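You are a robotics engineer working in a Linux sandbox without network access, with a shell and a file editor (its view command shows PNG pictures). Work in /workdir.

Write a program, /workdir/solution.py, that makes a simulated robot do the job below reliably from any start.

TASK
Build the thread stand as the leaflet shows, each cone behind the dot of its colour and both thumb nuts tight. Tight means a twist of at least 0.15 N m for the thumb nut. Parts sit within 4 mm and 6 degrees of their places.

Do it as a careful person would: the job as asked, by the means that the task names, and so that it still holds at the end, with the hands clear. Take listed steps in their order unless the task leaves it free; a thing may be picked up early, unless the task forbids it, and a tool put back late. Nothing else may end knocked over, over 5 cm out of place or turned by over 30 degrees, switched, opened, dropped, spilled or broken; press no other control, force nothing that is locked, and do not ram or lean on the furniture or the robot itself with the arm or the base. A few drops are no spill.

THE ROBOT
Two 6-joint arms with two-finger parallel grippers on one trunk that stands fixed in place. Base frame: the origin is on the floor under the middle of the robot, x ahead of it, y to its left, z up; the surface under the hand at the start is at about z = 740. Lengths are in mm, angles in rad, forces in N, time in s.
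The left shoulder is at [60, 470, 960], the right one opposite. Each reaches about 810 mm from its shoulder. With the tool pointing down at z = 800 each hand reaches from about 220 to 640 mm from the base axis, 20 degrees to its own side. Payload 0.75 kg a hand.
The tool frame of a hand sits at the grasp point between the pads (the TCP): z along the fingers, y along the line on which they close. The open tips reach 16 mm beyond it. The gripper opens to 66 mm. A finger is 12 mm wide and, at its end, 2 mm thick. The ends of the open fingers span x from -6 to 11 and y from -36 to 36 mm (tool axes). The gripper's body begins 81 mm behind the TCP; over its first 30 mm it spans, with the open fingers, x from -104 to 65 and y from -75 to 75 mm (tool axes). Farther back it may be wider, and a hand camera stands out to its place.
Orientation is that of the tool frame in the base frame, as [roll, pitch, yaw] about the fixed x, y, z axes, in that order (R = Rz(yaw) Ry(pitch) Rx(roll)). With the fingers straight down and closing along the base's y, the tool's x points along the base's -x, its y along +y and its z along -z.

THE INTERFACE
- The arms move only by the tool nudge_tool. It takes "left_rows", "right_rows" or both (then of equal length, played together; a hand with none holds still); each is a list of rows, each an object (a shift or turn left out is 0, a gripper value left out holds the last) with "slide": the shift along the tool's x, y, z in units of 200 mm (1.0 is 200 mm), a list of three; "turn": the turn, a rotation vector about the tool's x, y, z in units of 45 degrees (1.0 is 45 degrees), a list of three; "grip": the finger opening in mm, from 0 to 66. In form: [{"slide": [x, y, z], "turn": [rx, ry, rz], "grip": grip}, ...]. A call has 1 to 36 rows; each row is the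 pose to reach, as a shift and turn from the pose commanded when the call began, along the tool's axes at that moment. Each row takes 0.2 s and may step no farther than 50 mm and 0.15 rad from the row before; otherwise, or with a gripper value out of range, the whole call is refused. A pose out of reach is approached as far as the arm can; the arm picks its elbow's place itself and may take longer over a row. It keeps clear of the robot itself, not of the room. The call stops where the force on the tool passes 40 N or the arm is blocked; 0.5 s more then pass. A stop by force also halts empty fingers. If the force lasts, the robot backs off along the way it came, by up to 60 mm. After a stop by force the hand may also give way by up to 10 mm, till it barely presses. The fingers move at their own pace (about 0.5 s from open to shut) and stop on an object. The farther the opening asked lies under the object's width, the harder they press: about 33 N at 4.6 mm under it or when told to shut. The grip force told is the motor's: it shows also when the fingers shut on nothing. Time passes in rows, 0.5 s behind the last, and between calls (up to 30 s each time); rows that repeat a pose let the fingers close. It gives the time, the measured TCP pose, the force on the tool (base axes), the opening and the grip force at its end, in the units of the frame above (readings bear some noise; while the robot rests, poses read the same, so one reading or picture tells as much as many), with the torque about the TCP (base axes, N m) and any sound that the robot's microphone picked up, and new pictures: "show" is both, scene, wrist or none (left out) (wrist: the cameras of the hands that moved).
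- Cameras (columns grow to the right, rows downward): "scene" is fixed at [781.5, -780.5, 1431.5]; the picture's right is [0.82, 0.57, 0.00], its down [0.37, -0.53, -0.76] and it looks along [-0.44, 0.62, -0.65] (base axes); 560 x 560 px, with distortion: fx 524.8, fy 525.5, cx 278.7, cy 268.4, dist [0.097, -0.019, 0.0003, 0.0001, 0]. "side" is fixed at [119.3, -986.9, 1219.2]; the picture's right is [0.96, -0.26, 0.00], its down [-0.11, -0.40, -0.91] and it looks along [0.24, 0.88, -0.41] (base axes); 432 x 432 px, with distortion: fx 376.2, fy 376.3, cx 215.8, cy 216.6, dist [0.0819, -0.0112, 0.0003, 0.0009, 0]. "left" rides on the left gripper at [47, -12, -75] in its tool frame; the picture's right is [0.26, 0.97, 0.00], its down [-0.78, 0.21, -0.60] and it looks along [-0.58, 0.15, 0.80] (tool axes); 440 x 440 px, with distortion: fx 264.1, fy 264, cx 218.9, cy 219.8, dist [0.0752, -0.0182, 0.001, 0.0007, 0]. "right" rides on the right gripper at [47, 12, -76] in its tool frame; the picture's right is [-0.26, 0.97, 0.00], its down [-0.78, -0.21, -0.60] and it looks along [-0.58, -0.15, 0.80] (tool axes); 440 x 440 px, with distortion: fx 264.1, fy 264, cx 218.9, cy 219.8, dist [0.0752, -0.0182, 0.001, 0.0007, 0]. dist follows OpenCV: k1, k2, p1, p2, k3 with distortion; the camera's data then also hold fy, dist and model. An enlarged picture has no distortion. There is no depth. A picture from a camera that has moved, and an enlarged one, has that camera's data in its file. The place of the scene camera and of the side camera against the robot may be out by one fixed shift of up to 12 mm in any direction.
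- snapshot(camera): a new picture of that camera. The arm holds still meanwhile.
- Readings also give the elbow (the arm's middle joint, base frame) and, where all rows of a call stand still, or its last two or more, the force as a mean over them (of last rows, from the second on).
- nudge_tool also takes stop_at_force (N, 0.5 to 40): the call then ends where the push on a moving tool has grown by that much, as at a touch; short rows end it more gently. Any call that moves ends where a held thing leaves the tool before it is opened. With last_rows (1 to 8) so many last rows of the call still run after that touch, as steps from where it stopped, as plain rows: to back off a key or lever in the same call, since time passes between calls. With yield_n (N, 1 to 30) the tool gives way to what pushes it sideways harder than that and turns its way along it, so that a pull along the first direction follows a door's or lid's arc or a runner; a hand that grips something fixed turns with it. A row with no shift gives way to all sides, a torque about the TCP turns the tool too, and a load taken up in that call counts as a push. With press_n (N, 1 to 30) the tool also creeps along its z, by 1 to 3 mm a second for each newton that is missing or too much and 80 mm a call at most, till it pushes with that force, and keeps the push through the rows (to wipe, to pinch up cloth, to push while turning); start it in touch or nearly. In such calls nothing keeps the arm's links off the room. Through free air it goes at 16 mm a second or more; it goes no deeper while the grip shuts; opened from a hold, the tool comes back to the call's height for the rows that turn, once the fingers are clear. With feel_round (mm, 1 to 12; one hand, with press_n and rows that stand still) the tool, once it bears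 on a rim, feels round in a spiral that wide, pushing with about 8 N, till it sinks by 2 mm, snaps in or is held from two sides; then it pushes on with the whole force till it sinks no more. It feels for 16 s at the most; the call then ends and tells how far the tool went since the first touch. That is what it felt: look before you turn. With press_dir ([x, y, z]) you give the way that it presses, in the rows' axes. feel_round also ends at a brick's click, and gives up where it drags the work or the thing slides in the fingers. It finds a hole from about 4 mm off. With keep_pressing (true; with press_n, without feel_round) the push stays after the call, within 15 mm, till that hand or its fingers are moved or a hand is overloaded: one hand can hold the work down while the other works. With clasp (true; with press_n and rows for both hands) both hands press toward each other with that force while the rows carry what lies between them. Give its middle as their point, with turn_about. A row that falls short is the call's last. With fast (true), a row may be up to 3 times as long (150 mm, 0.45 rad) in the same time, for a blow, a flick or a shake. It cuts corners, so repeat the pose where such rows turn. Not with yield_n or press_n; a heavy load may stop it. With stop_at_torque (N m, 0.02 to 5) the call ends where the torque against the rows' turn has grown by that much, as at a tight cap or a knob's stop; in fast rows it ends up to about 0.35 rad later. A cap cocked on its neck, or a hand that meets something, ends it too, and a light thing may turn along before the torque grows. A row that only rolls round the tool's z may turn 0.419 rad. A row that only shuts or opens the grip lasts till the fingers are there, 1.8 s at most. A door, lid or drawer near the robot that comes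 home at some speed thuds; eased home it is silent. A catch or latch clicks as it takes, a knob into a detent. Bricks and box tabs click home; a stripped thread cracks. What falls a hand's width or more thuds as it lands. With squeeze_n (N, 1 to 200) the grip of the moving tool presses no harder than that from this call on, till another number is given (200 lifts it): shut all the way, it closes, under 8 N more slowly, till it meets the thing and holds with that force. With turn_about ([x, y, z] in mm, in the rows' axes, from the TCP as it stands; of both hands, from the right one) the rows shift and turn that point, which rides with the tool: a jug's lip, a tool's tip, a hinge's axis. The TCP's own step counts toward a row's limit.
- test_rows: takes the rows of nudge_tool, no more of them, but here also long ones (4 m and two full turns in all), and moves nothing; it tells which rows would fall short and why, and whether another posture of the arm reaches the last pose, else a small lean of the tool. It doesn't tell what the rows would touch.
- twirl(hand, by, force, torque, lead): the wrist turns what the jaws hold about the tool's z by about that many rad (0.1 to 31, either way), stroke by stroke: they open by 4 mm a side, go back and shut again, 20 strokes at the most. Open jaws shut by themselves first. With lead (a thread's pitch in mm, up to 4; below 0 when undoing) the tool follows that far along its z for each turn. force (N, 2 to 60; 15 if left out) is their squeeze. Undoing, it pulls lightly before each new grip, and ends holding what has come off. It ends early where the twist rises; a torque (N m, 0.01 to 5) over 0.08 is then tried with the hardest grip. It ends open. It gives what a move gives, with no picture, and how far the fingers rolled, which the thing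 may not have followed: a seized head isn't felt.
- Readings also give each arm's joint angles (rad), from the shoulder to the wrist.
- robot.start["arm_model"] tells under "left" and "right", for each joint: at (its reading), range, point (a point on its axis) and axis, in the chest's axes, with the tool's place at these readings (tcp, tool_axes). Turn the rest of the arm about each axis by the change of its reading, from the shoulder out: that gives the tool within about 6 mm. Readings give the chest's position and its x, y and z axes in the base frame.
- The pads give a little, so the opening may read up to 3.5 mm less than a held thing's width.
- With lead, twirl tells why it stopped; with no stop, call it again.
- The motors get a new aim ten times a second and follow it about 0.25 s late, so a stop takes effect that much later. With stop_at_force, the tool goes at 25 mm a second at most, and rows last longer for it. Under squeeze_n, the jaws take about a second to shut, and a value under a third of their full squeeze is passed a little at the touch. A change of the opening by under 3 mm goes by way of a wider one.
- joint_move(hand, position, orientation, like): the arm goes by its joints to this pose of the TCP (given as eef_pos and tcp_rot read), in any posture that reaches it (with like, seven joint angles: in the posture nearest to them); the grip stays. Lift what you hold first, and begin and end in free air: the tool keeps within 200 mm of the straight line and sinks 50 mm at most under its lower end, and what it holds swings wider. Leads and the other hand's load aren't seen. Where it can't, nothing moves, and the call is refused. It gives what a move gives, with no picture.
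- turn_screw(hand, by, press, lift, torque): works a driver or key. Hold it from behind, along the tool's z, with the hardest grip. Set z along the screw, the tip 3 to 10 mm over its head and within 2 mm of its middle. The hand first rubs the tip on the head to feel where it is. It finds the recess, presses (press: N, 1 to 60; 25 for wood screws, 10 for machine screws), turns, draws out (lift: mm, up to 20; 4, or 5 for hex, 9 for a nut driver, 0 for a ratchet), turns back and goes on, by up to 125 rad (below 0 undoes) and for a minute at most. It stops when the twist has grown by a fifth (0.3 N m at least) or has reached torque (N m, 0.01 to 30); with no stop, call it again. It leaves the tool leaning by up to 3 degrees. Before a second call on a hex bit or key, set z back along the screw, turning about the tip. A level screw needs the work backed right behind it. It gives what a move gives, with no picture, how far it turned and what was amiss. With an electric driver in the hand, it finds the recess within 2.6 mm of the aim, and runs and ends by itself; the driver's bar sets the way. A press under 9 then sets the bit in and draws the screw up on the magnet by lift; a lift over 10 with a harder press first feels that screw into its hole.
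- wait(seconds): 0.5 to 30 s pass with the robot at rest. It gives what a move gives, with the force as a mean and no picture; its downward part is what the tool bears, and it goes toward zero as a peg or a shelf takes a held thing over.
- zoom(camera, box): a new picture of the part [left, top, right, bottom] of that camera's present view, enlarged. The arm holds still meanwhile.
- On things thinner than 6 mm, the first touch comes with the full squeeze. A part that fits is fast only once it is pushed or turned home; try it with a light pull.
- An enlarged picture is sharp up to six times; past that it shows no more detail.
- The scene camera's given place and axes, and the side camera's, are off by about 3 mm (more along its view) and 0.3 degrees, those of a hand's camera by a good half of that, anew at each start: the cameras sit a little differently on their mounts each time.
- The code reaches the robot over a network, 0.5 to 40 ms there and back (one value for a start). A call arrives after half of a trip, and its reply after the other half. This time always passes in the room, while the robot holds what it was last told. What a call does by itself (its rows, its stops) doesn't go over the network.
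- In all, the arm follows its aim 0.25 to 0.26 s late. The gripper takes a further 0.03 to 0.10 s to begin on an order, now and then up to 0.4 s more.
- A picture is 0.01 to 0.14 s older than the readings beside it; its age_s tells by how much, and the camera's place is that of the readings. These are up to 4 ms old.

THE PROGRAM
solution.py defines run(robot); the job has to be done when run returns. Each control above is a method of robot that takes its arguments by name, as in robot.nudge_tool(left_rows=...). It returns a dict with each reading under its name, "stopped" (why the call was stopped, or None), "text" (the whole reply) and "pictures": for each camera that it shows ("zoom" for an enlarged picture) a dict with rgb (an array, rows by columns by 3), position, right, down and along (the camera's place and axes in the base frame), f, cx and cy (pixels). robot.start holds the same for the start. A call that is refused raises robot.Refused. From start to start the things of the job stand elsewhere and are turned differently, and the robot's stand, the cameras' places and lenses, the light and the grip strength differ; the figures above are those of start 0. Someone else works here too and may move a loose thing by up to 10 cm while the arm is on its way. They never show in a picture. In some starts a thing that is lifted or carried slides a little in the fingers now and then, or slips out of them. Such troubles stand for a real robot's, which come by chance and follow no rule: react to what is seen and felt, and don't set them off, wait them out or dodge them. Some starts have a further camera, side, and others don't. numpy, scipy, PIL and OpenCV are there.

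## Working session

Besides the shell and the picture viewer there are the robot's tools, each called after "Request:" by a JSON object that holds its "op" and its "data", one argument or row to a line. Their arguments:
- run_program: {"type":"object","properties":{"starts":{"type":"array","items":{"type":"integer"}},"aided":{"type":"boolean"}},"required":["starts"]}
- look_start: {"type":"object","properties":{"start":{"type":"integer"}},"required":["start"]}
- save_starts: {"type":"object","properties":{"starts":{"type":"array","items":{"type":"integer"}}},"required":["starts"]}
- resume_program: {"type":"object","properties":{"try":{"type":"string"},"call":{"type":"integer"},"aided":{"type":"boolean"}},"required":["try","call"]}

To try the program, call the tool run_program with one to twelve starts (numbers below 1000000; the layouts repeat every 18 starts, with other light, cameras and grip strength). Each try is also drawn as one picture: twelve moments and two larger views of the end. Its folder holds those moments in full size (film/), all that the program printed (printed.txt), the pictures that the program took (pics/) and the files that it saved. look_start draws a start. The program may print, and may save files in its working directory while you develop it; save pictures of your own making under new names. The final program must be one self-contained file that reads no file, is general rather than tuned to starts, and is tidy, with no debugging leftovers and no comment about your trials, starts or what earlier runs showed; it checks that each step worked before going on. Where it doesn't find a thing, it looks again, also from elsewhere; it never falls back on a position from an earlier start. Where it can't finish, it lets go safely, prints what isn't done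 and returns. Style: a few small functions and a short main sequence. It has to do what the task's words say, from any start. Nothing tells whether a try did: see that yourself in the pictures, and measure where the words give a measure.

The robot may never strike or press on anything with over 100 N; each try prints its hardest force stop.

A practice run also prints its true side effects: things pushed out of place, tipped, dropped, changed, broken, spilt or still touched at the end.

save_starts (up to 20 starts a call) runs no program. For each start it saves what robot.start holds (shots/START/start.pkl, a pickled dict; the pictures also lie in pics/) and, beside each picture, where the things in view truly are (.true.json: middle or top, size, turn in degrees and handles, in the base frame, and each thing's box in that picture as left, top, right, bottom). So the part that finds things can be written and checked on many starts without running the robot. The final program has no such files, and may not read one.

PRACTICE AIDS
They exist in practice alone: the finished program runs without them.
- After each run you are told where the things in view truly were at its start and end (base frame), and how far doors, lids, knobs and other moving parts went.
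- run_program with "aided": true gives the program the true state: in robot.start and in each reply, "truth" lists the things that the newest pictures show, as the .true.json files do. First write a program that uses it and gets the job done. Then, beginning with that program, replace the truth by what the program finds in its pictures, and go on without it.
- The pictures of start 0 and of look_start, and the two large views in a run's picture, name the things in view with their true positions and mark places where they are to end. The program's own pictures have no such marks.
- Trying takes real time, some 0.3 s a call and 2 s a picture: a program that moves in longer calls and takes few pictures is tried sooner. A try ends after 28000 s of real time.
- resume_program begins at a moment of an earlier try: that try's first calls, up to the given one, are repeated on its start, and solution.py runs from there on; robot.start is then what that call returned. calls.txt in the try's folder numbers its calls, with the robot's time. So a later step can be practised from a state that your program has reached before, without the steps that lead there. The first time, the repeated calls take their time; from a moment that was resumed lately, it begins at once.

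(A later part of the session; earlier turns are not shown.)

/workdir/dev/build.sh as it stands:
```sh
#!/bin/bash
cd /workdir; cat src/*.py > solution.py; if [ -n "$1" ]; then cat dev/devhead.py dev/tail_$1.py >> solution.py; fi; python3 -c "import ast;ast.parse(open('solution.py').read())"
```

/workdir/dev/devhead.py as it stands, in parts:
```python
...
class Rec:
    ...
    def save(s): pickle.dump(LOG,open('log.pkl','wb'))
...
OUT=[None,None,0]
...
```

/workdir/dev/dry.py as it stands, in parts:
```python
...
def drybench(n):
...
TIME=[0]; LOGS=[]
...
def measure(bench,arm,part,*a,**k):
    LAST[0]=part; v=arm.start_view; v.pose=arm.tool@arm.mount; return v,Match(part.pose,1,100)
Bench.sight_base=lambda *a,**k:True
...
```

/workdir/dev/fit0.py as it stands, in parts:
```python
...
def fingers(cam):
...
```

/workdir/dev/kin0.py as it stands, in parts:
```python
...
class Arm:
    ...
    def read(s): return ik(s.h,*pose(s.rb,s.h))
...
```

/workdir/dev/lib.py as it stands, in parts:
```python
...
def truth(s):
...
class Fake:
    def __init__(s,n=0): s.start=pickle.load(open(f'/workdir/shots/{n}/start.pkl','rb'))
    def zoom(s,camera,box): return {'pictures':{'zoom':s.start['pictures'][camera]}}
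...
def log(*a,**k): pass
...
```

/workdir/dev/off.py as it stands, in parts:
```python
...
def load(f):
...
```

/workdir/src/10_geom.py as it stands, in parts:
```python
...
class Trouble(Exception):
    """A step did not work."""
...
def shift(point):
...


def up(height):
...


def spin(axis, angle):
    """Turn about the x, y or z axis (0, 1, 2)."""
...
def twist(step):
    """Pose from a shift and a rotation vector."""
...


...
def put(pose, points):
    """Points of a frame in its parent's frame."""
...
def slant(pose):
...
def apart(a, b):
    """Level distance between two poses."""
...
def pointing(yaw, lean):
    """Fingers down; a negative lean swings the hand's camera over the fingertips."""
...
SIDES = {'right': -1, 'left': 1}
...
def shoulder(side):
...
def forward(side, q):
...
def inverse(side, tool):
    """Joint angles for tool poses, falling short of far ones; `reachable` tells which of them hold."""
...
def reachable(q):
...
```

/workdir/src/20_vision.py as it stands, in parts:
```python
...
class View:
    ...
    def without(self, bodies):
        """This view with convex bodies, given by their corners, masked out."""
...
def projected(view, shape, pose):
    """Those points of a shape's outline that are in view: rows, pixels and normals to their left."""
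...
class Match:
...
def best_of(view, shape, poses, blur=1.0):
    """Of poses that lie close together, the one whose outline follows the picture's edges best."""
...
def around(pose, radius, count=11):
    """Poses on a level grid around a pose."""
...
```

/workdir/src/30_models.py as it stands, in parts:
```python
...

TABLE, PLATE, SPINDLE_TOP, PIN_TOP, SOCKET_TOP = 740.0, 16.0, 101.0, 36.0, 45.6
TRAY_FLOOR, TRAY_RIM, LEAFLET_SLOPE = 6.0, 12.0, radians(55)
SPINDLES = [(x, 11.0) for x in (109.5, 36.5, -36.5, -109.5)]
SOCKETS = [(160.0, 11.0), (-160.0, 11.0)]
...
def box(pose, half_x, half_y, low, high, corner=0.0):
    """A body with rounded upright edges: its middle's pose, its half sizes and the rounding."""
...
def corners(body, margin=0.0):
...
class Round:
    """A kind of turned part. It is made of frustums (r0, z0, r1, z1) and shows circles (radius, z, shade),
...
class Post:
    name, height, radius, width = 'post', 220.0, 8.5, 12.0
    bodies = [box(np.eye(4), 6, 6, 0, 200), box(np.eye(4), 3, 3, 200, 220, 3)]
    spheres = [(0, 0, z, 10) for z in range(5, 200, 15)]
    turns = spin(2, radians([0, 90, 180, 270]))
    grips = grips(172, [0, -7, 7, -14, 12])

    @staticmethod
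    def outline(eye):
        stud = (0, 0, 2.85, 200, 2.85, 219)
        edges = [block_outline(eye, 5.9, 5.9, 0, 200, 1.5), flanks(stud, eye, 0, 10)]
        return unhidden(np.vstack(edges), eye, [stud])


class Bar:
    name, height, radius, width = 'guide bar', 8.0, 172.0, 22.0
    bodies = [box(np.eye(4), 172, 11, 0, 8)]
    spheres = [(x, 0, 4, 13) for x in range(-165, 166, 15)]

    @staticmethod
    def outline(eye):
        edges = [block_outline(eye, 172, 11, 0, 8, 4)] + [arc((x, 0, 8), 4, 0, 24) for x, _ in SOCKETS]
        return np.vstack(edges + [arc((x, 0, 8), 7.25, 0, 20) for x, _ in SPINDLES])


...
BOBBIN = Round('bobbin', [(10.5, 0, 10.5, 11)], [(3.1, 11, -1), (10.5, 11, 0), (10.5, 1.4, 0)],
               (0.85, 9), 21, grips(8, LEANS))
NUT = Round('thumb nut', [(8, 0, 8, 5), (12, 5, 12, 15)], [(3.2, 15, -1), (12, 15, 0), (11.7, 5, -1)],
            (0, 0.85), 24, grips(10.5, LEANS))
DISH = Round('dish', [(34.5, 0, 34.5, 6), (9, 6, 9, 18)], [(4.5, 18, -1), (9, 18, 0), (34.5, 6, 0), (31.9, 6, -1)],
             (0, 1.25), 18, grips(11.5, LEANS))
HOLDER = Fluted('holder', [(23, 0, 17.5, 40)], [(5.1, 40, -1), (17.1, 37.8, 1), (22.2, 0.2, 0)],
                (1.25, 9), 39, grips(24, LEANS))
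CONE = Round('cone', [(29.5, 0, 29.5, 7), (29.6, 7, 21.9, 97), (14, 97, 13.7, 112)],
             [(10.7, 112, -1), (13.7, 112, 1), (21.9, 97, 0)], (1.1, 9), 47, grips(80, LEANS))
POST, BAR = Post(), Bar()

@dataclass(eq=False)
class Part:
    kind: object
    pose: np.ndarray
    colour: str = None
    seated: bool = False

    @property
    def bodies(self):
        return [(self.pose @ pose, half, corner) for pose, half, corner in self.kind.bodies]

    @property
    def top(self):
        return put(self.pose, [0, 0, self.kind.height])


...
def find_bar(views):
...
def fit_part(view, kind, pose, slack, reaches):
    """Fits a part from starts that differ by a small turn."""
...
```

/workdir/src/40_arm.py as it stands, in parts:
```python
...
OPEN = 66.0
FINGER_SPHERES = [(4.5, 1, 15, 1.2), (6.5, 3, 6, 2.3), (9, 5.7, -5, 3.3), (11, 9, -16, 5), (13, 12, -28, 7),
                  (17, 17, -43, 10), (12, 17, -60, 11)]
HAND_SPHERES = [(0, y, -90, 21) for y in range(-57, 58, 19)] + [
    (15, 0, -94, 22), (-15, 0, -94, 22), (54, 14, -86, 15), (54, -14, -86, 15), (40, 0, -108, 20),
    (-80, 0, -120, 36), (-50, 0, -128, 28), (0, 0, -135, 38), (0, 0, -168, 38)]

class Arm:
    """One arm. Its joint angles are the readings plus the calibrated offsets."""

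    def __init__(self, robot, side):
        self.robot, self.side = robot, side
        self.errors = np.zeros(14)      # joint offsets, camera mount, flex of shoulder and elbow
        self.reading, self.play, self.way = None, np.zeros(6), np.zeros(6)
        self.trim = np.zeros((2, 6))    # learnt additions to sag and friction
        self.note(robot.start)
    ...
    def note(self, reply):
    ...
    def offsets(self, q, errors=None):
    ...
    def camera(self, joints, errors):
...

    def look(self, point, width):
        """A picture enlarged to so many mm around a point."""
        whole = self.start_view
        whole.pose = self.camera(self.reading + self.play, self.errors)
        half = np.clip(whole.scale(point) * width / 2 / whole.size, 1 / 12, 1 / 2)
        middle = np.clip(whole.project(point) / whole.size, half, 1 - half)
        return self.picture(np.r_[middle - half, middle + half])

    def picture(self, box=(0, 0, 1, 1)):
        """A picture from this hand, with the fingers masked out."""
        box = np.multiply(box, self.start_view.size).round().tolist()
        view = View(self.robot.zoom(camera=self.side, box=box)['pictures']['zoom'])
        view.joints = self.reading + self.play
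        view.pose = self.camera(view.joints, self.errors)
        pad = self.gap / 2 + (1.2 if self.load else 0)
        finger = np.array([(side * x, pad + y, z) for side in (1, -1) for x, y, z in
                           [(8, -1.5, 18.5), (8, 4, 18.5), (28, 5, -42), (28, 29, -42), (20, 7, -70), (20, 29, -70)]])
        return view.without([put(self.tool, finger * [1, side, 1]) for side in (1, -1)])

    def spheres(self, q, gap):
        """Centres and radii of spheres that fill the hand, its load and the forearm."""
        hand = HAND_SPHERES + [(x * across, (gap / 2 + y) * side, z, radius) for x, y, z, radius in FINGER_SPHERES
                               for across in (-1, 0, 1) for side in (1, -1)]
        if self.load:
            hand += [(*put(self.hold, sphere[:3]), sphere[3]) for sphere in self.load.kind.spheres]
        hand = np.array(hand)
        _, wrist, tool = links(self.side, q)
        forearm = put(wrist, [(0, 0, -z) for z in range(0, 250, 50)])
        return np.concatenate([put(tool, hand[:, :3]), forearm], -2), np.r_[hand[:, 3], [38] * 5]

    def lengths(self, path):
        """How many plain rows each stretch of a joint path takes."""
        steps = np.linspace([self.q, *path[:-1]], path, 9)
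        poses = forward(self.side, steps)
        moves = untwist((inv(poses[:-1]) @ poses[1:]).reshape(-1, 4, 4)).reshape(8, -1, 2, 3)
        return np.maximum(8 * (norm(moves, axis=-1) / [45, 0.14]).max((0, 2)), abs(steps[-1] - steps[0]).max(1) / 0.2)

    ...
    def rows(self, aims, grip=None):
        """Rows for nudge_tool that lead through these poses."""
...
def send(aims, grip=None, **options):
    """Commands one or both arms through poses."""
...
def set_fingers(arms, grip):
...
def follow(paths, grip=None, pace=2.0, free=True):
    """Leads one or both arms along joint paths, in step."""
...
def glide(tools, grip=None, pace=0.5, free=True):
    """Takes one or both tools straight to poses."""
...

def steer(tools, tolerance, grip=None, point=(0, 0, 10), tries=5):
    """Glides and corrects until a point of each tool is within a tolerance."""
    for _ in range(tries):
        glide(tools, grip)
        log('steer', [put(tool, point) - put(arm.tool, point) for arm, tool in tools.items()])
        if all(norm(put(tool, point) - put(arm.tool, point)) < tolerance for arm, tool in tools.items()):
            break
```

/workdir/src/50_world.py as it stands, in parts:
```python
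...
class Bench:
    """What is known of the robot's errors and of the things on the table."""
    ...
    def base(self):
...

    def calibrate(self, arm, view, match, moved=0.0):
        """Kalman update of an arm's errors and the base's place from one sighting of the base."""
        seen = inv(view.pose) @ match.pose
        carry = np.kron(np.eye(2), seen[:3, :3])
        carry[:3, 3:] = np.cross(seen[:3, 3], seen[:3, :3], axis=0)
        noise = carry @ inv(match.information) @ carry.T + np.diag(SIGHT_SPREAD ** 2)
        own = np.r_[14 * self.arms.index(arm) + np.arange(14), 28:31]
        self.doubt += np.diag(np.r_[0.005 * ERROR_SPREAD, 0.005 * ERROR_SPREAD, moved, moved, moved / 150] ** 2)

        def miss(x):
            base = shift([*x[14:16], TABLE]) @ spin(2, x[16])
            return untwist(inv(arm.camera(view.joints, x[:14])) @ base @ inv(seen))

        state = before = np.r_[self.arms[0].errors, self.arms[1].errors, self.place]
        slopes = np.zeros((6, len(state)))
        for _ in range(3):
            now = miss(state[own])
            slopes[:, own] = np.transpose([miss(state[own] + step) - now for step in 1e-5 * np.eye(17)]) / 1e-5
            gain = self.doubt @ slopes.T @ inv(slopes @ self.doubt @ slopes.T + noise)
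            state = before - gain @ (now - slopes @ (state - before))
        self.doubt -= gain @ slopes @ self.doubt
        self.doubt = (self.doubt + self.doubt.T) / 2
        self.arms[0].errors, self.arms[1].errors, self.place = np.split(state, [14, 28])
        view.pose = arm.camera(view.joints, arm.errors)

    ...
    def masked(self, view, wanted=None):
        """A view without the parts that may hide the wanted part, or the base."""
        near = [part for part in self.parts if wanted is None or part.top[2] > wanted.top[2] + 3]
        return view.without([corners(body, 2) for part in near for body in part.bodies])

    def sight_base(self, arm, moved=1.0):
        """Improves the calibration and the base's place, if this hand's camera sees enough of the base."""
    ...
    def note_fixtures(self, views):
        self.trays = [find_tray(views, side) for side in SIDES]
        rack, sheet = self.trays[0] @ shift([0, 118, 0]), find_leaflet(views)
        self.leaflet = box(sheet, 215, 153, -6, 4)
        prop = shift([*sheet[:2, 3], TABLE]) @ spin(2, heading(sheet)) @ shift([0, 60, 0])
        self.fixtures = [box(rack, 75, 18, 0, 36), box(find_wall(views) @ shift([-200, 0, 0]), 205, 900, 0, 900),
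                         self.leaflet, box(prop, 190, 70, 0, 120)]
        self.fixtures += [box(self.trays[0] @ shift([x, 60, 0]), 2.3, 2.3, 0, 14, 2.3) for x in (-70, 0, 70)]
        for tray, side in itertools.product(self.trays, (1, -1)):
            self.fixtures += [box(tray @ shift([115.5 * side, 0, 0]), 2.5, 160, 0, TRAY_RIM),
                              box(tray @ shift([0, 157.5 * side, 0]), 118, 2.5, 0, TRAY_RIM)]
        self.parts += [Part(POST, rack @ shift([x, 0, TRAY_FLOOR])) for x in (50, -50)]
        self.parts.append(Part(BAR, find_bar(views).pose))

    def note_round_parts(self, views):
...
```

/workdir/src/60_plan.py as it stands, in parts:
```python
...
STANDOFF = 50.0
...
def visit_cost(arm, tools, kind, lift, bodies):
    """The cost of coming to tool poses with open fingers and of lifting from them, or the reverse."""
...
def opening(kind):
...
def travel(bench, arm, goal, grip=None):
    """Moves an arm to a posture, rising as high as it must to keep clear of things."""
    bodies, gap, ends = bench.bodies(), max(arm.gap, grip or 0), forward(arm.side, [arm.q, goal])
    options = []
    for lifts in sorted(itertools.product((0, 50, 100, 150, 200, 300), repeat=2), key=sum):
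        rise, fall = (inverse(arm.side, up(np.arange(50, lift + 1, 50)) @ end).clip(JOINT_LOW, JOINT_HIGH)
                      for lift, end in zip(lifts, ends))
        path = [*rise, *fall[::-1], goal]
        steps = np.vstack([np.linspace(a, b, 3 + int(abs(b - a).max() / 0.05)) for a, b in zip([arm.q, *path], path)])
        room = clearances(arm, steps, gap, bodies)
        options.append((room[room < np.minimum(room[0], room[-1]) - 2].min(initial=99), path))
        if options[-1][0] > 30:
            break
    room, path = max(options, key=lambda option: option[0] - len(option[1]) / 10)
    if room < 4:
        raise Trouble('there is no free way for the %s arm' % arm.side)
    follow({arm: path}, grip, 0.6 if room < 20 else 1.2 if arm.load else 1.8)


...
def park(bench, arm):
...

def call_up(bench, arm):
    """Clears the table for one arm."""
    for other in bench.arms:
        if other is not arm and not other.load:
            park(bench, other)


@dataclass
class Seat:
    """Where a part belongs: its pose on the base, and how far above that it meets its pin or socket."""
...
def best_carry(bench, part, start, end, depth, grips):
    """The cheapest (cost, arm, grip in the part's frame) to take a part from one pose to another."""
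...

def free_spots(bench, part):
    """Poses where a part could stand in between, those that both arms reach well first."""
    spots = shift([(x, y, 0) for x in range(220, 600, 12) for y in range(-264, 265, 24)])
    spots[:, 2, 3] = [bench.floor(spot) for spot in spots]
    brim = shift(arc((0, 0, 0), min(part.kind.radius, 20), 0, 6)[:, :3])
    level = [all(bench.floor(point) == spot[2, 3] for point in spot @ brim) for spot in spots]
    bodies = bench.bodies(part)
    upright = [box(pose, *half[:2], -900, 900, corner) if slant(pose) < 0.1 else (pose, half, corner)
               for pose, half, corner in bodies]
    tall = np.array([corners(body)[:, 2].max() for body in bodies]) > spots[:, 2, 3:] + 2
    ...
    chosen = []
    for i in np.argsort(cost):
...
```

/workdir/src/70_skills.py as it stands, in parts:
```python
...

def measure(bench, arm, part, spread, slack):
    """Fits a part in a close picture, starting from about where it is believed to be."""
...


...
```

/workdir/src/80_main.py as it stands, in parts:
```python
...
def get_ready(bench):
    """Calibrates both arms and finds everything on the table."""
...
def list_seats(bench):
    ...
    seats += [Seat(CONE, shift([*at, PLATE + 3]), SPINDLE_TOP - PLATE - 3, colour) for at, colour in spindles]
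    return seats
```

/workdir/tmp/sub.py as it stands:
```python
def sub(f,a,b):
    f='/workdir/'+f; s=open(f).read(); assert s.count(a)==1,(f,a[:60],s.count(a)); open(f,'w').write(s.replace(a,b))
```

```bash
cd /workdir && cat > tmp/j.py <<'E'
exec(open('dev/lib.py').read())
L=pickle.load(open('runs/%s/log.pkl'%sys.argv[1],'rb')); a,b=int(sys.argv[2]),int(sys.argv[3])
def pose(r,s):
    P=shift(r[s+'_eef_pos']); P[:3,:3]=Rotation.from_euler('xyz',r[s+'_tcp_rot']).as_matrix(); return P
aim={s:pose(L[0][2],s) for s in SIDES}; last={}
for i,(n,kw,r,t) in enumerate(L):
    for s in SIDES:
        if s+'_rows' in kw:
            w=kw[s+'_rows'][-1]; aim[s]=aim[s]@twist(np.r_[np.array(w['slide'])*200,np.array(w['turn'])*pi/4])
            q=np.degrees(inverse(s,pose(r,s))); c=np.degrees(inverse(s,aim[s]))
            if i==a: print(s,q)
            if a<=i<=b and s in last: print(i,len(kw[s+'_rows']),'dcmd',(c-last[s][1]).round(2),'dq',(q-last[s][0]).round(2),'c-q',(c-q).round(2))
            last[s]=q,c
E
python3 tmp/j.py 016_start1 118 129; python3 tmp/j.py 016_start1 250 262; grep -A8 "engage 9" runs/016_start1/out.txt
```

```text
119 3 dcmd [ 0.29  2.75 -2.    0.08 -0.5  -0.07] dq [ 0.09  2.61 -1.01 -0.07 -0.95  0.03] c-q [ 0.21  0.33 -0.32 -0.11  0.    0.12]
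120 2 dcmd [ 0.19  0.2   1.12  0.5   0.5  -0.17] dq [ 0.23  0.72  0.2   0.52  0.77 -0.18] c-q [ 0.17 -0.19  0.61 -0.12 -0.27  0.14]
121 2 dcmd [ 0.05 -2.2  -0.48  0.25 -0.2  -0.08] dq [ 0.01 -0.11 -1.38  0.44  0.44 -0.43] c-q [ 0.21 -2.28  1.52 -0.31 -0.92  0.49]
122 2 dcmd [ 0.05 -0.18  0.48 -0.29 -0.35  0.28] dq [ 0.03 -0.02 -0.01 -0.18 -0.01  0.1 ] c-q [ 0.23 -2.45  2.01 -0.42 -1.25  0.68]
123 2 dcmd [-0.03 -0.17  0.52  0.22 -0.35  0.18] dq [-0.   -0.17  0.57  0.33 -0.66  0.03] c-q [ 0.21 -2.45  1.95 -0.53 -0.95  0.83]
124 2 dcmd [ 0.    2.66  0.71 -0.45 -0.68  0.34] dq [ 0.07  0.73  0.3  -0.4  -0.36  0.8 ] c-q [ 0.14 -0.53  2.36 -0.58 -1.27  0.38]
125 2 dcmd [-0.15 -2.32  0.45  0.38 -0.2  -0.41] dq [-0.02 -0.76  1.47 -0.   -0.75 -0.27] c-q [ 0.02 -2.09  1.34 -0.2  -0.71  0.24]
126 4 dcmd [ 0.    3.13 -1.91 -0.48 -0.92  0.46] dq [ 0.    0.84 -1.11 -0.05 -0.96  0.01] c-q [ 0.02  0.2   0.55 -0.63 -0.67  0.69]
127 4 dcmd [0.25 0.07 1.58 0.07 0.64 0.07] dq [ 0.19 -0.53  1.24 -0.89 -0.72  0.92] c-q [ 0.07  0.8   0.89  0.33  0.69 -0.16]
128 2 dcmd [-0.4  -0.93 -1.82  0.47  0.98 -0.61] dq [-0.31  0.29 -2.01  1.17  2.56 -1.2 ] c-q [-0.02 -0.42  1.08 -0.37 -0.89  0.42]
129 5 dcmd [ 0.17  0.49  2.71 -0.56 -1.99  0.57] dq [ 0.08  0.23  2.34 -0.41 -2.24  0.67] c-q [ 0.06 -0.16  1.46 -0.53 -0.65  0.31]
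right [  62.08   50.28   55.75  -41.52   59.43 -103.24]
250 2 dcmd [-0.    0.08  0.14  0.02  0.49 -0.3 ] dq [-0.08  0.13 -0.01  0.45  0.27 -0.67] c-q [-0.01  0.06  0.68 -0.44  0.11  0.33]
251 2 dcmd [ 0.08 -0.89  0.14  0.3  -0.41  0.28] dq [ 0.02 -0.05  0.31  0.15 -0.05  0.52] c-q [ 0.05 -0.78  0.52 -0.28 -0.26  0.1 ]
252 2 dcmd [-0.    1.35  0.27 -0.24 -0.6   0.6 ] dq [-0.01  0.39  0.22 -0.14 -0.55  0.76] c-q [ 0.05  0.19  0.57 -0.38 -0.31 -0.07]
253 2 dcmd [-0.    0.08 -0.22  0.13 -0.09 -0.09] dq [ 0.03  0.24 -0.01 -0.02  0.08  0.07] c-q [ 0.03  0.03  0.37 -0.24 -0.48 -0.22]
254 2 dcmd [ 0.   -2.    0.    0.07 -0.09 -0.14] dq [ 0.01  0.01 -0.04  0.01 -0.   -0.32] c-q [ 0.02 -1.98  0.41 -0.19 -0.57 -0.04]
255 2 dcmd [-0.01 -0.07 -0.    0.06 -0.09 -0.01] dq [-0.03 -0.46  0.02  0.04 -0.46 -0.07] c-q [ 0.04 -1.59  0.38 -0.17 -0.2   0.03]
256 2 dcmd [-0.    2.04 -0.    0.06  0.63  0.04] dq [-0.02  0.49 -0.02  0.36  0.71 -0.26] c-q [ 0.06 -0.04  0.41 -0.47 -0.28  0.33]
257 4 dcmd [ 0.01  0.8   0.72 -1.25 -1.58  1.12] dq [ 0.23  0.51  0.16 -1.11 -0.99  1.07] c-q [-0.15  0.24  0.97 -0.61 -0.87  0.38]
258 3 dcmd [-0.08  0.05 -0.1   0.54  0.09  0.03] dq [-0.04  0.09 -0.09  0.27  0.03 -0.18] c-q [-0.2   0.21  0.96 -0.34 -0.81  0.59]
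259 2 dcmd [-0.13 -2.65 -0.76  0.52  1.17 -1.11] dq [-0.06 -0.52  0.2   0.28  0.49 -0.2 ] c-q [-0.27 -1.92 -0.   -0.1  -0.13 -0.32]
260 3 dcmd [-0.06  2.37  1.32 -1.15 -1.46  1.21] dq [ 0.03  0.03  0.79 -0.98 -1.45  0.63] c-q [-0.36  0.42  0.52 -0.27 -0.15  0.26]
261 3 dcmd [ 0.04  0.57 -1.84  0.77  0.77 -0.51] dq [ 0.04  0.29 -0.63  0.27  0.59 -0.31] c-q [-0.37  0.7  -0.68  0.22  0.03  0.05]
262 2 dcmd [ 0.02 -2.94  0.23  0.39  0.7  -0.7 ] dq [-0.21 -0.52 -0.5   0.86  0.72 -0.5 ] c-q [-0.14 -1.71  0.04 -0.25  0.   -0.15]
270 265s engage 9 [-2.2 0.9 0. ] [-0.6 0.3 -6.5] -2.40 -4.60 2.40
271 266s down 55.67 [-0. 0.9 59.9] -2.10 -0.50 5.00
272 267s down 26.33 [-0.3 0.1 26.4] -7.70 -11.30 4.20
273 269s down -3.00 [0.3 0.7 0.4] -13.50 -20.30 9.70
276 272s measure dish right 0.69 79 [-0.3 0.7 1.1] 0.01
277 272s base right 0.96 80 [-0.3 -0.5 0.1 -0. -0.1 -0.1]
277 272s === seat dish [109.5 11. 16. ]
277 272s direct 6.74 right 0.00
279 278s measure dish right 0.99 135 [-1.9 0.3 1.7] 0.00
```

```bash
cd /workdir && cat > tmp/t16.py <<'E'
exec(open('dev/lib.py').read())
for n in range(18):
    T=truth(n); g=lambda k:[t for t in T if t['name']==k]
    b=g('thread stand base')[0]; r=g('thread guide bar')[0]; key=[k for k in b if 'turn' in k or 'yaw' in k][0]
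    B=shift([*b['centre'][:2],740])@spin(2,radians(b[key])); S=sorted([put(B,[*s,0]) for s in SOCKETS],key=lambda p:p[1])
    print(n,'bar',r['centre'][:2],r[key],'posts',[(*map(int,p['centre'][:2]),int(p[key])) for p in g('square post')],'sock d',[[int(norm(s[:2]-shoulder(h)[:2])) for s in S] for h in SIDES])
E
python3 tmp/t16.py
```

```text
0 bar [215.0, 14.0] -92.0 posts [(478, -268, -90), (478, -368, -90)] sock d [[439, 732], [686, 475]]
1 bar [257.0, 64.0] -93.0 posts [(528, -218, -90), (528, -318, -90)] sock d [[525, 816], [670, 503]]
2 bar [278.0, 52.0] -94.0 posts [(528, -218, -90), (528, -318, -90)] sock d [[533, 804], [690, 490]]
3 bar [261.0, 72.0] -96.0 posts [(528, -218, -90), (528, -318, -90)] sock d [[528, 782], [705, 479]]
4 bar [298.0, 64.0] -96.0 posts [(528, -218, -90), (528, -318, -90)] sock d [[547, 805], [677, 454]]
5 bar [278.0, 49.0] -97.0 posts [(528, -218, -90), (528, -318, -90)] sock d [[559, 797], [710, 477]]
6 bar [250.0, 79.0] -88.0 posts [(528, -218, -90), (528, -318, -90)] sock d [[552, 802], [702, 480]]
7 bar [284.0, 98.0] -89.0 posts [(528, -168, -90), (528, -268, -90)] sock d [[584, 850], [647, 445]]
8 bar [324.0, -1.0] -84.0 posts [(578, -268, -90), (578, -368, -90)] sock d [[512, 765], [748, 533]]
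9 bar [229.0, 20.0] -87.0 posts [(478, -268, -90), (478, -368, -90)] sock d [[454, 688], [707, 417]]
10 bar [278.0, 107.0] -94.0 posts [(528, -168, -90), (528, -268, -90)] sock d [[586, 845], [662, 456]]
11 bar [255.0, 56.0] -95.0 posts [(478, -218, -90), (478, -318, -90)] sock d [[489, 770], [659, 435]]
12 bar [263.0, 82.0] -97.0 posts [(528, -218, -90), (528, -318, -90)] sock d [[543, 802], [672, 447]]
13 bar [282.0, 53.0] -90.0 posts [(478, -218, -90), (478, -318, -90)] sock d [[505, 776], [655, 418]]
14 bar [237.0, 29.0] -89.0 posts [(478, -268, -90), (478, -368, -90)] sock d [[481, 734], [716, 468]]
15 bar [235.0, 109.0] -97.0 posts [(478, -168, -90), (478, -268, -90)] sock d [[528, 818], [610, 407]]
16 bar [235.0, 10.0] -84.0 posts [(478, -268, -90), (478, -368, -90)] sock d [[475, 737], [715, 478]]
17 bar [274.0, 119.0] -86.0 posts [(528, -168, -90), (528, -268, -90)] sock d [[555, 859], [621, 486]]
```

```bash
cd /workdir && python3 - <<'E'
exec(open('tmp/sub.py').read())
def cut(f,a,b,new):
    f='/workdir/'+f; s=open(f).read(); i=s.index(a); j=s.index(b,i) if b else len(s); open(f,'w').write(s[:i]+new+s[j:])
open('tmp/sub.py','a').write('''def cut(f,a,b,new):
    f='/workdir/'+f; s=open(f).read(); i=s.index(a); j=s.index(b,i+1) if b else len(s); open(f,'w').write(s[:i]+new+s[j:])
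''')
sub('src/30_models.py',"    grips = grips(172, [0, -7, 7, -14, 12])","    grips = np.vstack([grips(180, [0, -7, 7, 14, -14]), grips(95, [-75, -90, 75, -60, 60])])")
sub('src/30_models.py',"""    spheres = [(x, 0, 4, 13) for x in range(-165, 166, 15)]
""","""    spheres = [(x, 0, 4, 13) for x in range(-165, 166, 15)]
    turns = spin(2, radians([0, 180]))
    grips = np.vstack([shift([-140, 0, 4]) @ spin(0, radians(roll)) @ grips(0, [25, 35, 15, 45])
                       for roll in (0, 6, -6, 12, -12, 20, -20)])
""")
cut('src/40_arm.py',"    def look(","    def picture(",'''    def look(self, part, margin):
        """A picture enlarged to a part and so many mm around it."""
        whole = self.start_view
        whole.pose = self.camera(self.reading + self.play, self.errors)
        edges, pixels, _ = projected(whole, part.kind.outline, part.pose)
        if len(edges) < 8:
            return self.picture()
        margin *= whole.scale(put(part.pose, edges[:, :3].mean(0)))
        half = np.clip((np.ptp(pixels, axis=0).max() / 2 + margin) / whole.size, 1 / 12, 1 / 2)
        middle = np.clip((pixels.min(0) + pixels.max(0)) / 2 / whole.size, half, 1 - half)
        return self.picture(np.r_[middle - half, middle + half])

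''')
sub('src/40_arm.py','''    def lengths(self''','''    @property
    def bodies(self):
        return [box(shift(centre), r, r, -r, r, r) for centre, r in zip(*self.spheres(self.q, self.gap, False))]

    def lengths(self''')
sub('src/40_arm.py',"def spheres(self, q, gap):","def spheres(self, q, gap, loaded=True):")
sub('src/40_arm.py',"        if self.load:\n            hand +=","        if self.load and loaded:\n            hand +=")
cut('src/40_arm.py',"def steer(",None,'''def steer(tools, tolerance, grip=None, point=(0, 0, 10)):
    """Glides and corrects until a point of the first tool is within a tolerance along x, y and z."""
    arm, tool = next(iter(tools.items()))
    trim = arm.trim
    for _ in range(6):
        glide(tools, grip)
        miss = put(tool, point) - put(arm.tool, point)
        log('steer', miss)
        if norm(miss / tolerance) < 1:
            return
    arm.trim = trim


''')
cut('src/50_world.py',"        near = [part for part in self.parts if wanted","        return view.without",'''        near = [part for part in self.parts if wanted is None or part.top[2] > wanted.pose[2, 3] + 3
                and apart(part.pose, view.pose) < apart(wanted.pose, view.pose) - 8]
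''')
sub('src/50_world.py',"""        self.parts.append(Part(BAR, find_bar(views).pose))
""","""        bar = find_bar(views).pose
        self.parts.append(Part(BAR, bar))
        self.fixtures.append(box(up(TABLE - bar[2, 3]) @ bar, 182, 34, 0, TRAY_RIM))
""")
sub('src/60_plan.py',"""    bodies, gap, ends = bench.bodies(), max(arm.gap, grip or 0), forward(arm.side, [arm.q, goal])
    options = []""","""    bodies = bench.bodies() + bench.other(arm).bodies
    gap, ends, options = max(arm.gap, grip or 0), forward(arm.side, [arm.q, goal]), []""")
cut('src/60_plan.py',"def call_up(","@dataclass",'''def call_up(bench, arm):
    """Clears the table for one arm."""
    if not bench.other(arm).load:
        park(bench, bench.other(arm))


''')
sub('src/50_world.py',"    def calibrate(self","""    def other(self, arm):
        return self.arms[1 - self.arms.index(arm)]

    def calibrate(self""")
sub('src/60_plan.py',"def free_spots(",'''def best_handover(bench, part, end, depth):
    """Giver, its grip, the taker's grip and the part's pose for passing a part from hand to hand."""
    bodies, kind = bench.bodies(part), part.kind
    giver = min(bench.arms, key=lambda arm: norm(shoulder(arm.side) - part.top))
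    taker, choices = bench.other(giver), kind.turns[:, None] @ kind.grips
    fetch = visit_cost(giver, part.pose @ choices, kind, 45, bodies).ravel()
    bring = np.tile(visit_cost(taker, end @ choices, kind, depth + 20, bodies).min(0), len(choices))
    choices = choices.reshape(-1, 4, 4)
    middles = shift([(x, y, 900) for x in (300, 360, 420) for y in (-60, 0, 60)])
    meetings = (middles[:, None] @ Round.turns[::2]).reshape(-1, 1, 4, 4)
    options = [(np.inf,)]
    gives, takes = ([(choice, cost + visit_cost(arm, meetings @ choice, kind, 0, bodies)[:, 0])
                     for choice, cost in zip(choices, costs) if cost < np.inf]
                    for arm, costs in ((giver, fetch), (taker, bring)))
    hand = np.array(hand_spheres(opening(kind)))
    for (give, first), (take, second) in itertools.product(gives, takes):
        spans = norm(put(give, hand[:, :3])[:, None] - put(take, hand[:, :3]), axis=2)
        room = (spans - hand[:, 3] - hand[:, 3:]).min()
        if room > 8:
            options.append(((first + second).min() - min(room, 30) / 5, give, take, meetings[(first + second).argmin(), 0]))
    cost, *plan = min(options, key=lambda option: option[0])
    if np.isinf(cost):
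        raise Trouble('the %s cannot be passed from hand to hand' % kind.name)
    return giver, *plan


def free_spots(''')
cut('src/40_arm.py',"        hand = HAND_SPHERES + [","        if self.load and loaded","        hand = hand_spheres(gap)\n")
sub('src/40_arm.py','''class Arm:''','''def hand_spheres(gap):
    return HAND_SPHERES + [(x * across, (gap / 2 + y) * side, z, radius) for x, y, z, radius in FINGER_SPHERES
                           for across in (-1, 0, 1) for side in (1, -1)]


class Arm:''')
cut('src/70_skills.py',"def measure(",None,'''def measure(bench, arm, part, spread, tilt, hidden=()):
    """Fits a part in a close picture; it may lie so many mm and degrees from where it is believed to be."""
    kind = part.kind
    view = bench.masked(arm.look(part, spread + 8), part).without([corners(body, 2) for body in hidden])
    scale = view.scale(put(arm.tool, [0, 0, 60]))
    start = best_of(view, kind.outline, around(part.pose, spread, 15), max(1.0, spread * scale / 10))
    match = fit_part(view, kind, start, [4, 4, 4, tilt, tilt, 5], [14, 10, 6, 4, 3])
    log('measure', kind.name, arm.side, match.share, match.count, match.pose[:3, 3] - part.pose[:3, 3], np.degrees(slant(match.pose)), view=view, shape=kind.outline, pose=match.pose, extra=(part.pose, arm.tool, bench.base, arm.load is part))
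    return match


# ---------------------------------------------------------------- handling

def grasp(bench, part, grips):
    """Looks at a part from close by and closes one or both hands on it."""
    kind, tools = part.kind, {}
    for arm, grip in grips.items():
        travel(bench, arm, inverse(arm.side, part.pose @ grip @ up(-STANDOFF)), OPEN)
    for arm, grip in grips.items():
        match = measure(bench, arm, part, 12, 0.3)
        if match.share < 0.45:
            raise Trouble('the %s is not where it was' % kind.name)
        part.pose, tools[arm] = match.pose, match.pose @ grip
    for arm, tool in tools.items():
        steer({arm: tool @ up(-30)}, (2.5, 2.5, 5), opening(kind))
        steer({arm: tool}, 1.5)
    set_fingers(grips, 0)
    log('gap', [arm.gap for arm in grips], arm.tool[:3, 3] - tool[:3, 3])
    if any(abs(arm.gap - kind.width + 1) > 5 for arm in grips):
        set_fingers(grips, opening(kind))
        raise Trouble('the fingers missed the %s' % kind.name)
    for arm in grips:
        arm.load, arm.hold = part, inv(arm.tool) @ tools[arm] @ inv(grips[arm])
        check_hold(bench, arm)


def pick(bench, part, grips):
    grasp(bench, part, grips)
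    glide({arm: up(45) @ arm.tool for arm in grips})
    for arm in grips:
        check_hold(bench, arm)


def check_hold(bench, arm):
    """Measures how the part lies in the fingers."""
    part = arm.load
    part.pose = arm.tool @ arm.hold
    match = measure(bench, arm, part, 3, 2)
    if match.share < 0.4:
        raise Trouble('the %s is not in the fingers as it should be' % part.kind.name)
    part.pose, arm.hold = match.pose, inv(arm.tool) @ match.pose
    log('hold', arm.hold[:3, 3], np.degrees(arm.hold[:2, 2]), arm.gap)


def holding(arms, pose):
    """The tool poses that bring the held part to a pose."""
    return {arm: pose @ inv(arm.hold) for arm in arms}


def carry(bench, arm, pose, height):
    """Takes the held part to a height above a pose; gives the turn of the part that suits the arm best there."""
    part, arm.load = arm.load, None
    cost = visit_cost(arm, up(4) @ pose @ part.kind.turns @ inv(arm.hold), part.kind, height - 15, bench.bodies(part))
    arm.load, turn = part, part.kind.turns[cost.argmin()]
    if np.isinf(cost.min()):
        raise Trouble('the %s cannot be put there as it is held' % part.kind.name)
    travel(bench, arm, inverse(arm.side, up(height) @ pose @ turn @ inv(arm.hold)))
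    check_hold(bench, arm)
    return turn


def let_go(arms):
    set_fingers(arms, opening(arms[0].load.kind))
    for arm in arms:
        arm.load = None
    glide({arm: arm.tool @ up(-STANDOFF) for arm in arms})


def set_down(bench, arm, spot):
    part, spot = arm.load, spot @ carry(bench, arm, spot, 40)
    steer(holding([arm], up(10) @ spot), 4)
    glide(holding([arm], up(-3) @ spot), free=False)
    part.pose = spot
    let_go([arm])


def engage(arms, mouth, point=(0, 0, 0)):
    """Lowers a point of the held part onto its pin or into its socket, feeling around if it rests on the edge."""
    arm, foot = arms[0], put(arms[0].hold, point)
    steer(holding(arms, up(10) @ mouth), (2, 2, 4), point=foot)
    steer(holding(arms, up(4) @ mouth), (1, 1, 4), point=foot)
    for k in range(14):
        offset = shift(0.9 * np.sqrt(k) * np.array([np.cos(2.4 * k), np.sin(2.4 * k), 0]))
        glide(holding(arms, offset @ up(-13) @ mouth), pace=0.1, free=False)
        miss = put(arm.tool, foot) - put(mouth, point)
        log('engage', k, offset[:2, 3], miss, arm.reply[arm.side + '_wrist_force'])
        if miss[2] < -5:
            return
        if k % 2:
            glide(holding(arms, up(3) @ mouth), free=False)
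    raise Trouble('the %s does not go on' % arm.load.kind.name)


def push_home(arms, pose, depth):
    for height in np.linspace(depth - 13, -6, 2 + int(depth / 35))[1:]:
        glide(holding(arms, up(height) @ pose), pace=0.3, free=False)
        log('down', height, [(arm.tool @ arm.hold)[:3, 3] - pose[:3, 3] for arm in arms], arms[0].reply[arms[0].side + '_wrist_force'])


def fit_on(bench, arm, seat):
    """Puts the held part onto its seat."""
    part, place = arm.load, seat.place @ carry(bench, arm, bench.base @ seat.place, seat.depth + 30)
    bench.sight_base(arm)
    engage([arm], up(seat.depth) @ bench.base @ place)
    push_home([arm], bench.base @ place, seat.depth)
    check_hold(bench, arm)
    let_go([arm])
    part.pose, part.seated, seat.part = bench.base @ place, True, part
    measure(bench, arm, part, 3, 0.3)
    bench.sight_base(arm)


def hand_over(bench, part, seat):
    """Picks a part up with one hand and passes it to the other, which it gives."""
    giver, give, take, meeting = best_handover(bench, part, bench.base @ seat.place, seat.depth)
    log('plan', giver.side, give[2, 3], np.degrees(np.arcsin(-give[2, 0])), take[2, 3], np.degrees(np.arcsin(-take[2, 0])), meeting[:3, 3])
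    call_up(bench, giver)
    pick(bench, part, {giver: give})
    travel(bench, giver, inverse(giver.side, meeting @ inv(giver.hold)))
    check_hold(bench, giver)
    grasp(bench, part, {bench.other(giver): take})
    let_go([giver])
    park(bench, giver)
    return bench.other(giver)


def bring_closer(bench, part, seat):
    """Sets a part down where an arm can take it on to its seat."""
    for spot in free_spots(bench, part):
        cost, arm, grip = best_carry(bench, part, part.pose, spot, 30, part.kind.grips)
        if cost < np.inf and best_carry(bench, part, spot, bench.base @ seat.place, seat.depth, seat.grips)[0] < np.inf:
            log('relay', spot[:3, 3], cost, arm.side, np.degrees(np.arcsin(-grip[2, 0])))
            call_up(bench, arm)
            pick(bench, part, {arm: grip})
            return set_down(bench, arm, spot)
    raise Trouble('the %s is out of reach' % part.kind.name)


def fetch(bench, seat):
    """Gets the handiest loose part for a seat into a hand that can fit it, and gives that arm."""
    goal = bench.base @ seat.place
    loose = [part for part in bench.parts if part.kind is seat.kind and part.colour == seat.colour and not part.seated]
    if not loose:
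        raise Trouble('no %s was found' % seat.kind.name)
    part = min(loose, key=lambda part: apart(part.pose, goal))
    cost, arm, grip = best_carry(bench, part, part.pose, goal, seat.depth, seat.grips)
    if np.isinf(cost):
        if part.kind is POST:
            return hand_over(bench, part, seat)
        bring_closer(bench, part, seat)
        cost, arm, grip = best_carry(bench, part, part.pose, goal, seat.depth, seat.grips)
    log('direct', cost, arm.side, np.degrees(np.arcsin(-grip[2, 0])))
    call_up(bench, arm)
    pick(bench, part, {arm: grip})
    return arm


def spanning(bar, hole, towards):
    """A pose of the bar, the same way round as the given one, with one hole at a point; and that hole."""
    way = np.subtract(towards, hole) / norm(np.subtract(towards, hole))
    end = np.array([-160 * np.sign(way @ bar[:3, 0]), 0, 0])
    x, y, z = way * np.sign(way @ bar[:3, 0])
    return shift(hole) @ spin(2, np.arctan2(y, x)) @ spin(1, -np.arcsin(z)) @ shift(-end), end


def fit_bar(bench, seat):
    """Lifts the bar with both hands and lowers it over one stud, then over the other."""
    bar = next(part for part in bench.parts if part.kind is BAR)
    posts = sorted((part for part in bench.parts if part.kind is POST), key=lambda post: post.top[1])
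    goal = up(-seat.depth) @ spanning(bar.pose, posts[0].top, posts[1].top)[0]
    bodies, grips = bench.bodies(bar), {}
    for arm in bench.arms:
        choices = BAR.turns[int(bar.pose[1, 0] * SIDES[arm.side] > 0)] @ BAR.grips
        cost = (visit_cost(arm, bar.pose @ choices, BAR, 45, bodies) + np.arange(len(choices))
                + visit_cost(arm, goal @ choices, BAR, seat.depth + 25, bodies))
        if np.isinf(cost.min()):
            raise Trouble('the guide bar is out of reach')
        grips[arm] = choices[cost.argmin()]
        log('plan', arm.side, cost.argmin(), cost.min())
        park(bench, arm)
    pick(bench, bar, grips)
    above = up(seat.depth + 25) @ goal
    for pose in (up(above[2, 3] - bar.pose[2, 3]) @ bar.pose, above):
        glide(holding(bench.arms, pose))
    for arm, post in zip(bench.arms, posts):
        check_hold(bench, arm)
        match = measure(bench, arm, post, 4, 0.5, bar.bodies)
        if match.share > 0.5:
            post.pose = match.pose
    engage(bench.arms, *spanning(goal, posts[0].top, posts[1].top + [0, 0, 20]))
    engage(bench.arms[::-1], *spanning(goal, posts[1].top, posts[0].top - [0, 0, 17]))
    goal = up(-seat.depth) @ spanning(goal, posts[0].top, posts[1].top)[0]
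    push_home(bench.arms, goal, seat.depth)
    let_go(bench.arms)
    bar.pose, bar.seated, seat.part = goal, True, bar
    for arm in bench.arms:
        measure(bench, arm, bar, 3, 0.3)


''')
sub('src/60_plan.py',"""    colour: str = None
    part: Part = None
""","""    colour: str = None
    part: Part = None

    @property
    def grips(self):
        return self.kind.grips[:{NUT: 1, POST: 5}.get(self.kind, 8)]
""")
sub('src/80_main.py',"""    return seats
""","""    sockets = sorted(SOCKETS, key=lambda at: -put(bench.base, [*at, 0])[1])
    seats += [Seat(POST, shift([*at, POST_FOOT]), SOCKET_TOP - POST_FOOT) for at in sockets]
    seats += [Seat(BAR, shift([*np.mean(SOCKETS, 0), POST_FOOT + 200]), 20)]
    return seats + [Seat(NUT, shift([*at, POST_FOOT + 208]), 12) for at in sockets]
""")
sub('src/30_models.py',"TABLE, PLATE, SPINDLE_TOP, PIN_TOP, SOCKET_TOP = 740.0, 16.0, 101.0, 36.0, 45.6","TABLE, PLATE, SPINDLE_TOP, PIN_TOP, SOCKET_TOP, POST_FOOT = 740.0, 16.0, 101.0, 36.0, 45.6, 16.0")
sub('dev/dry.py',"return v,Match(part.pose,1,100)","return Match(part.pose,1,100)")
E
cat > tmp/t12.py <<'E'
exec(open('dev/dry.py').read())
for n in eval(sys.argv[1]):
    B=drybench(n); t=time.time(); TIME[0]=0; LOGS.clear()
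    bar=[p for p in B.parts if p.kind is BAR][0].pose; B.fixtures.append(box(up(TABLE - bar[2, 3]) @ bar, 182, 34, 0, TRAY_RIM))
    try:
        for seat in list_seats(B):
            if seat.kind in (BOBBIN,DISH,HOLDER,CONE) and len(sys.argv)<3:
                p=[p for p in B.parts if p.kind is seat.kind and not p.seated][0]; p.pose=B.base@seat.place; p.seated=True
            elif seat.kind is BAR: fit_bar(B,seat)
            else: fit_on(B,fetch(B,seat),seat)
    except Trouble as e: print(seat.kind.name,e)
    print(n,round(TIME[0]),round(time.time()-t),[l for l in LOGS if l[0] in 'tUpr'])
E
python3 tmp/t12.py 0,1,3,5 & python3 tmp/t12.py 7,9,13,16; wait
```

```text
0 127 2 ['p r 98 -75 190 7 [300.  60. 900.]', 'tight', 'p r 22 34', 'p l 18 25', 'r [280.   0. 740.] 5 r 10']
1 132 2 ['p r 98 -75 190 14 [300.  60. 900.]', 'tight', 'p r 2 3', 'p l 0 2', 'r [328.   0. 740.] 3 r 0', 'tight', 'tight']
thumb nut there is no free way for the right arm
3 80 1 ['p r 98 -75 190 7 [300.  60. 900.]', 'tight', 'p r 2 5', 'p l 0 4', 'r [340.   0. 740.] 11 r 0']
thumb nut the thumb nut is out of reach
5 111 2 ['p r 98 -75 190 7 [300.  60. 900.]', 'tight', 'p r 2 5', 'p l 0 3', 'r [352.   0. 740.] 3 r 0']
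thumb nut the thumb nut is out of reach
7 116 2 ['p r 98 -75 190 7 [300.  60. 900.]', 'tight', 'p r 0 3', 'p l 0 3', 'r [220.   0. 740.] 5 r 0']
thumb nut the thumb nut is out of reach
9 85 3 ['p r 190 7 98 -75 [300. -60. 900.]', 'tight', 'p r 2 3', 'p l 10 18']
13 132 2 ['p r 98 -75 190 7 [300.  60. 900.]', 'tight', 'p r 0 3', 'p l 0 3', 'r [220.   0. 740.] 4 r 0']
16 140 2 ['p r 98 -75 190 7 [300.  60. 900.]', 'tight', 'p r 2 3', 'p l 18 24', 'r [316.   0. 740.] 3 r 0', 'tight', 'tight', 'tight', 'tight', 'tight']
```

```bash
cd /workdir && cat > dev/tail_b.py <<'E'
def txt(r): return ' '.join(l for l in r['text'].split('\n') if not any(k in l for k in ('eef_pos','tcp_rot','joint angles','elbow','chest','wrist_force','_torque','finger_gap','grip_force')))[:400]
def screw_test(bench,arm,seat):
    nut=arm.load; post=min((p for p in bench.parts if p.kind is POST),key=lambda p:apart(p.pose,bench.base@seat.place))
    mouths=shift(post.top)@Round.turns; q=inverse(arm.side,mouths@NUT.grips[0]); k=np.where(reachable(q),q[:,5],9).argmin(); mouth=mouths[k]
    travel(bench,arm,inverse(arm.side,up(38)@mouth@inv(arm.hold)))
    check_hold(bench,arm); bar=[p for p in bench.parts if p.kind is BAR][0]
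    STUD=Round('stud',[(3,0,3,12)],[(2.4,12,0),(4,0,0)],None,6,None); st=Part(STUD,shift(post.top-[0,0,12]))
    m=measure(bench,arm,st,3,.3,nut.bodies)
    steer(holding([arm],up(10)@mouth),(2,2,4),point=arm.hold[:3,3]); steer(holding([arm],up(4)@mouth),(.8,.8,4),point=arm.hold[:3,3])
    glide(holding([arm],up(-6)@mouth),pace=.1,free=False)
    def st(tag):
        log(tag,(arm.tool@arm.hold)[:3,3]-mouth[:3,3],np.degrees(slant(arm.tool)),arm.q[5],arm.gap,arm.reply[arm.side+'_wrist_force'],arm.reply[arm.side+'_torque'],arm.reply['stopped'],txt(arm.reply))
        nut.pose=arm.tool@arm.hold; measure(bench,arm,nut,3,2)
    st('touch')
    for i in range(2):
        follow({arm:[inverse(arm.side,up(-6)@mouth@spin(2,-a)@inv(arm.hold)) for a in np.linspace(2.7*i,2.7*i+2.7,7)[1:]]},pace=1.5,free=False); st('turned')
    for i in range(4):
        arm.note(arm.robot.twirl(hand=arm.side,by=31,force=15,torque=.3,lead=1)); st('twirl')
        if 'tight' in arm.reply['text'] or 'twist' in arm.reply['text']: break
    arm.load=None; nut.seated=True; seat.part=nut
    send({arm:(arm.aim@up(-30))[None]}); log('after',arm.read_pose[:3,3]-arm.aim[:3,3])
    P=arm.read_pose; arm.note(arm.robot.joint_move(hand=arm.side,position=P[:3,3].tolist(),orientation=Rotation.from_matrix(P[:3,:3]).as_euler('xyz').tolist())); arm.aim=P; log('sync',arm.read_pose[:3,3]-P[:3,3])
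def probe(B):
    arm=B.arms[0]; travel(B,arm,inverse('right',shift([260,-120,900])@pointing(pi/2,0)),33)
    for z in (774,790):
      for x in (230,215,205,195,185,170):
        t=inverse('right',shift([x,-120,z])@pointing(pi/2,0)); aim=arm.aim; rows=arm.rows(forward('right',t-arm.offsets(t))[None],33); arm.aim=aim
        r=B.robot.test_rows(right_rows=rows); log('test',x,z,r['text'][:200])
    sp=min((put(B.base,[*s,85]) for s in SPINDLES),key=lambda p:p[1]); tool=shift(sp)@pointing(0,0)@up(-10)
    travel(B,arm,inverse('right',up(40)@tool),25); steer({arm:tool},1.5); set_fingers([arm],0)
    for d in (8,16,24):
        glide({arm:shift([0,-d,0])@tool},pace=.1,free=False); log('pull',arm.tool[:3,3]-tool[:3,3],arm.reply['right_wrist_force'])
    set_fingers([arm],25); glide({arm:up(60)@arm.tool})
def run(robot):
    rb=OUT[1]=Rec(robot); t0=time.time(); n=WHICH(robot)
    try:
        B=Bench(rb); get_ready(B)
        log([p.kind.name+str(p.colour or '') for p in B.parts])
        if n==0: return probe(B)
        for seat in list_seats(B):
            if n!=5 and seat.kind not in (POST,BAR,NUT): continue
            log('=== seat',seat.kind.name,seat.place[:3,3])
            if seat.kind is BAR: fit_bar(B,seat)
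            else: (screw_test if seat.kind is NUT else fit_on)(B,fetch(B,seat),seat)
    except Exception as e: log(traceback.format_exc().replace('~','').replace('^','')[-400:]); print(repr(e))
    finally: rb.save(); print(round(time.time()-t0))
E
python3 - <<'E'
import pickle
d={tuple(pickle.load(open(f'shots/{n}/start.pkl','rb'))['left_eef_pos']):n for n in range(18)}
open('dev/devhead.py','a').write("def WHICH(robot):\n    D=%r\n    k=min(D,key=lambda k:norm(np.subtract(k,robot.start['left_eef_pos'])))\n    return D[k] if norm(np.subtract(k,robot.start['left_eef_pos']))<1 else -1\n"%d)
print(list(d)[:4])
E
dev/build.sh b
```

```text
[(316.2, 158.9, 1079.8), (355.4, 219.3, 1047.9), (333.2, 114.4, 1034.5), (326.6, 133.6, 1013.0)]
```

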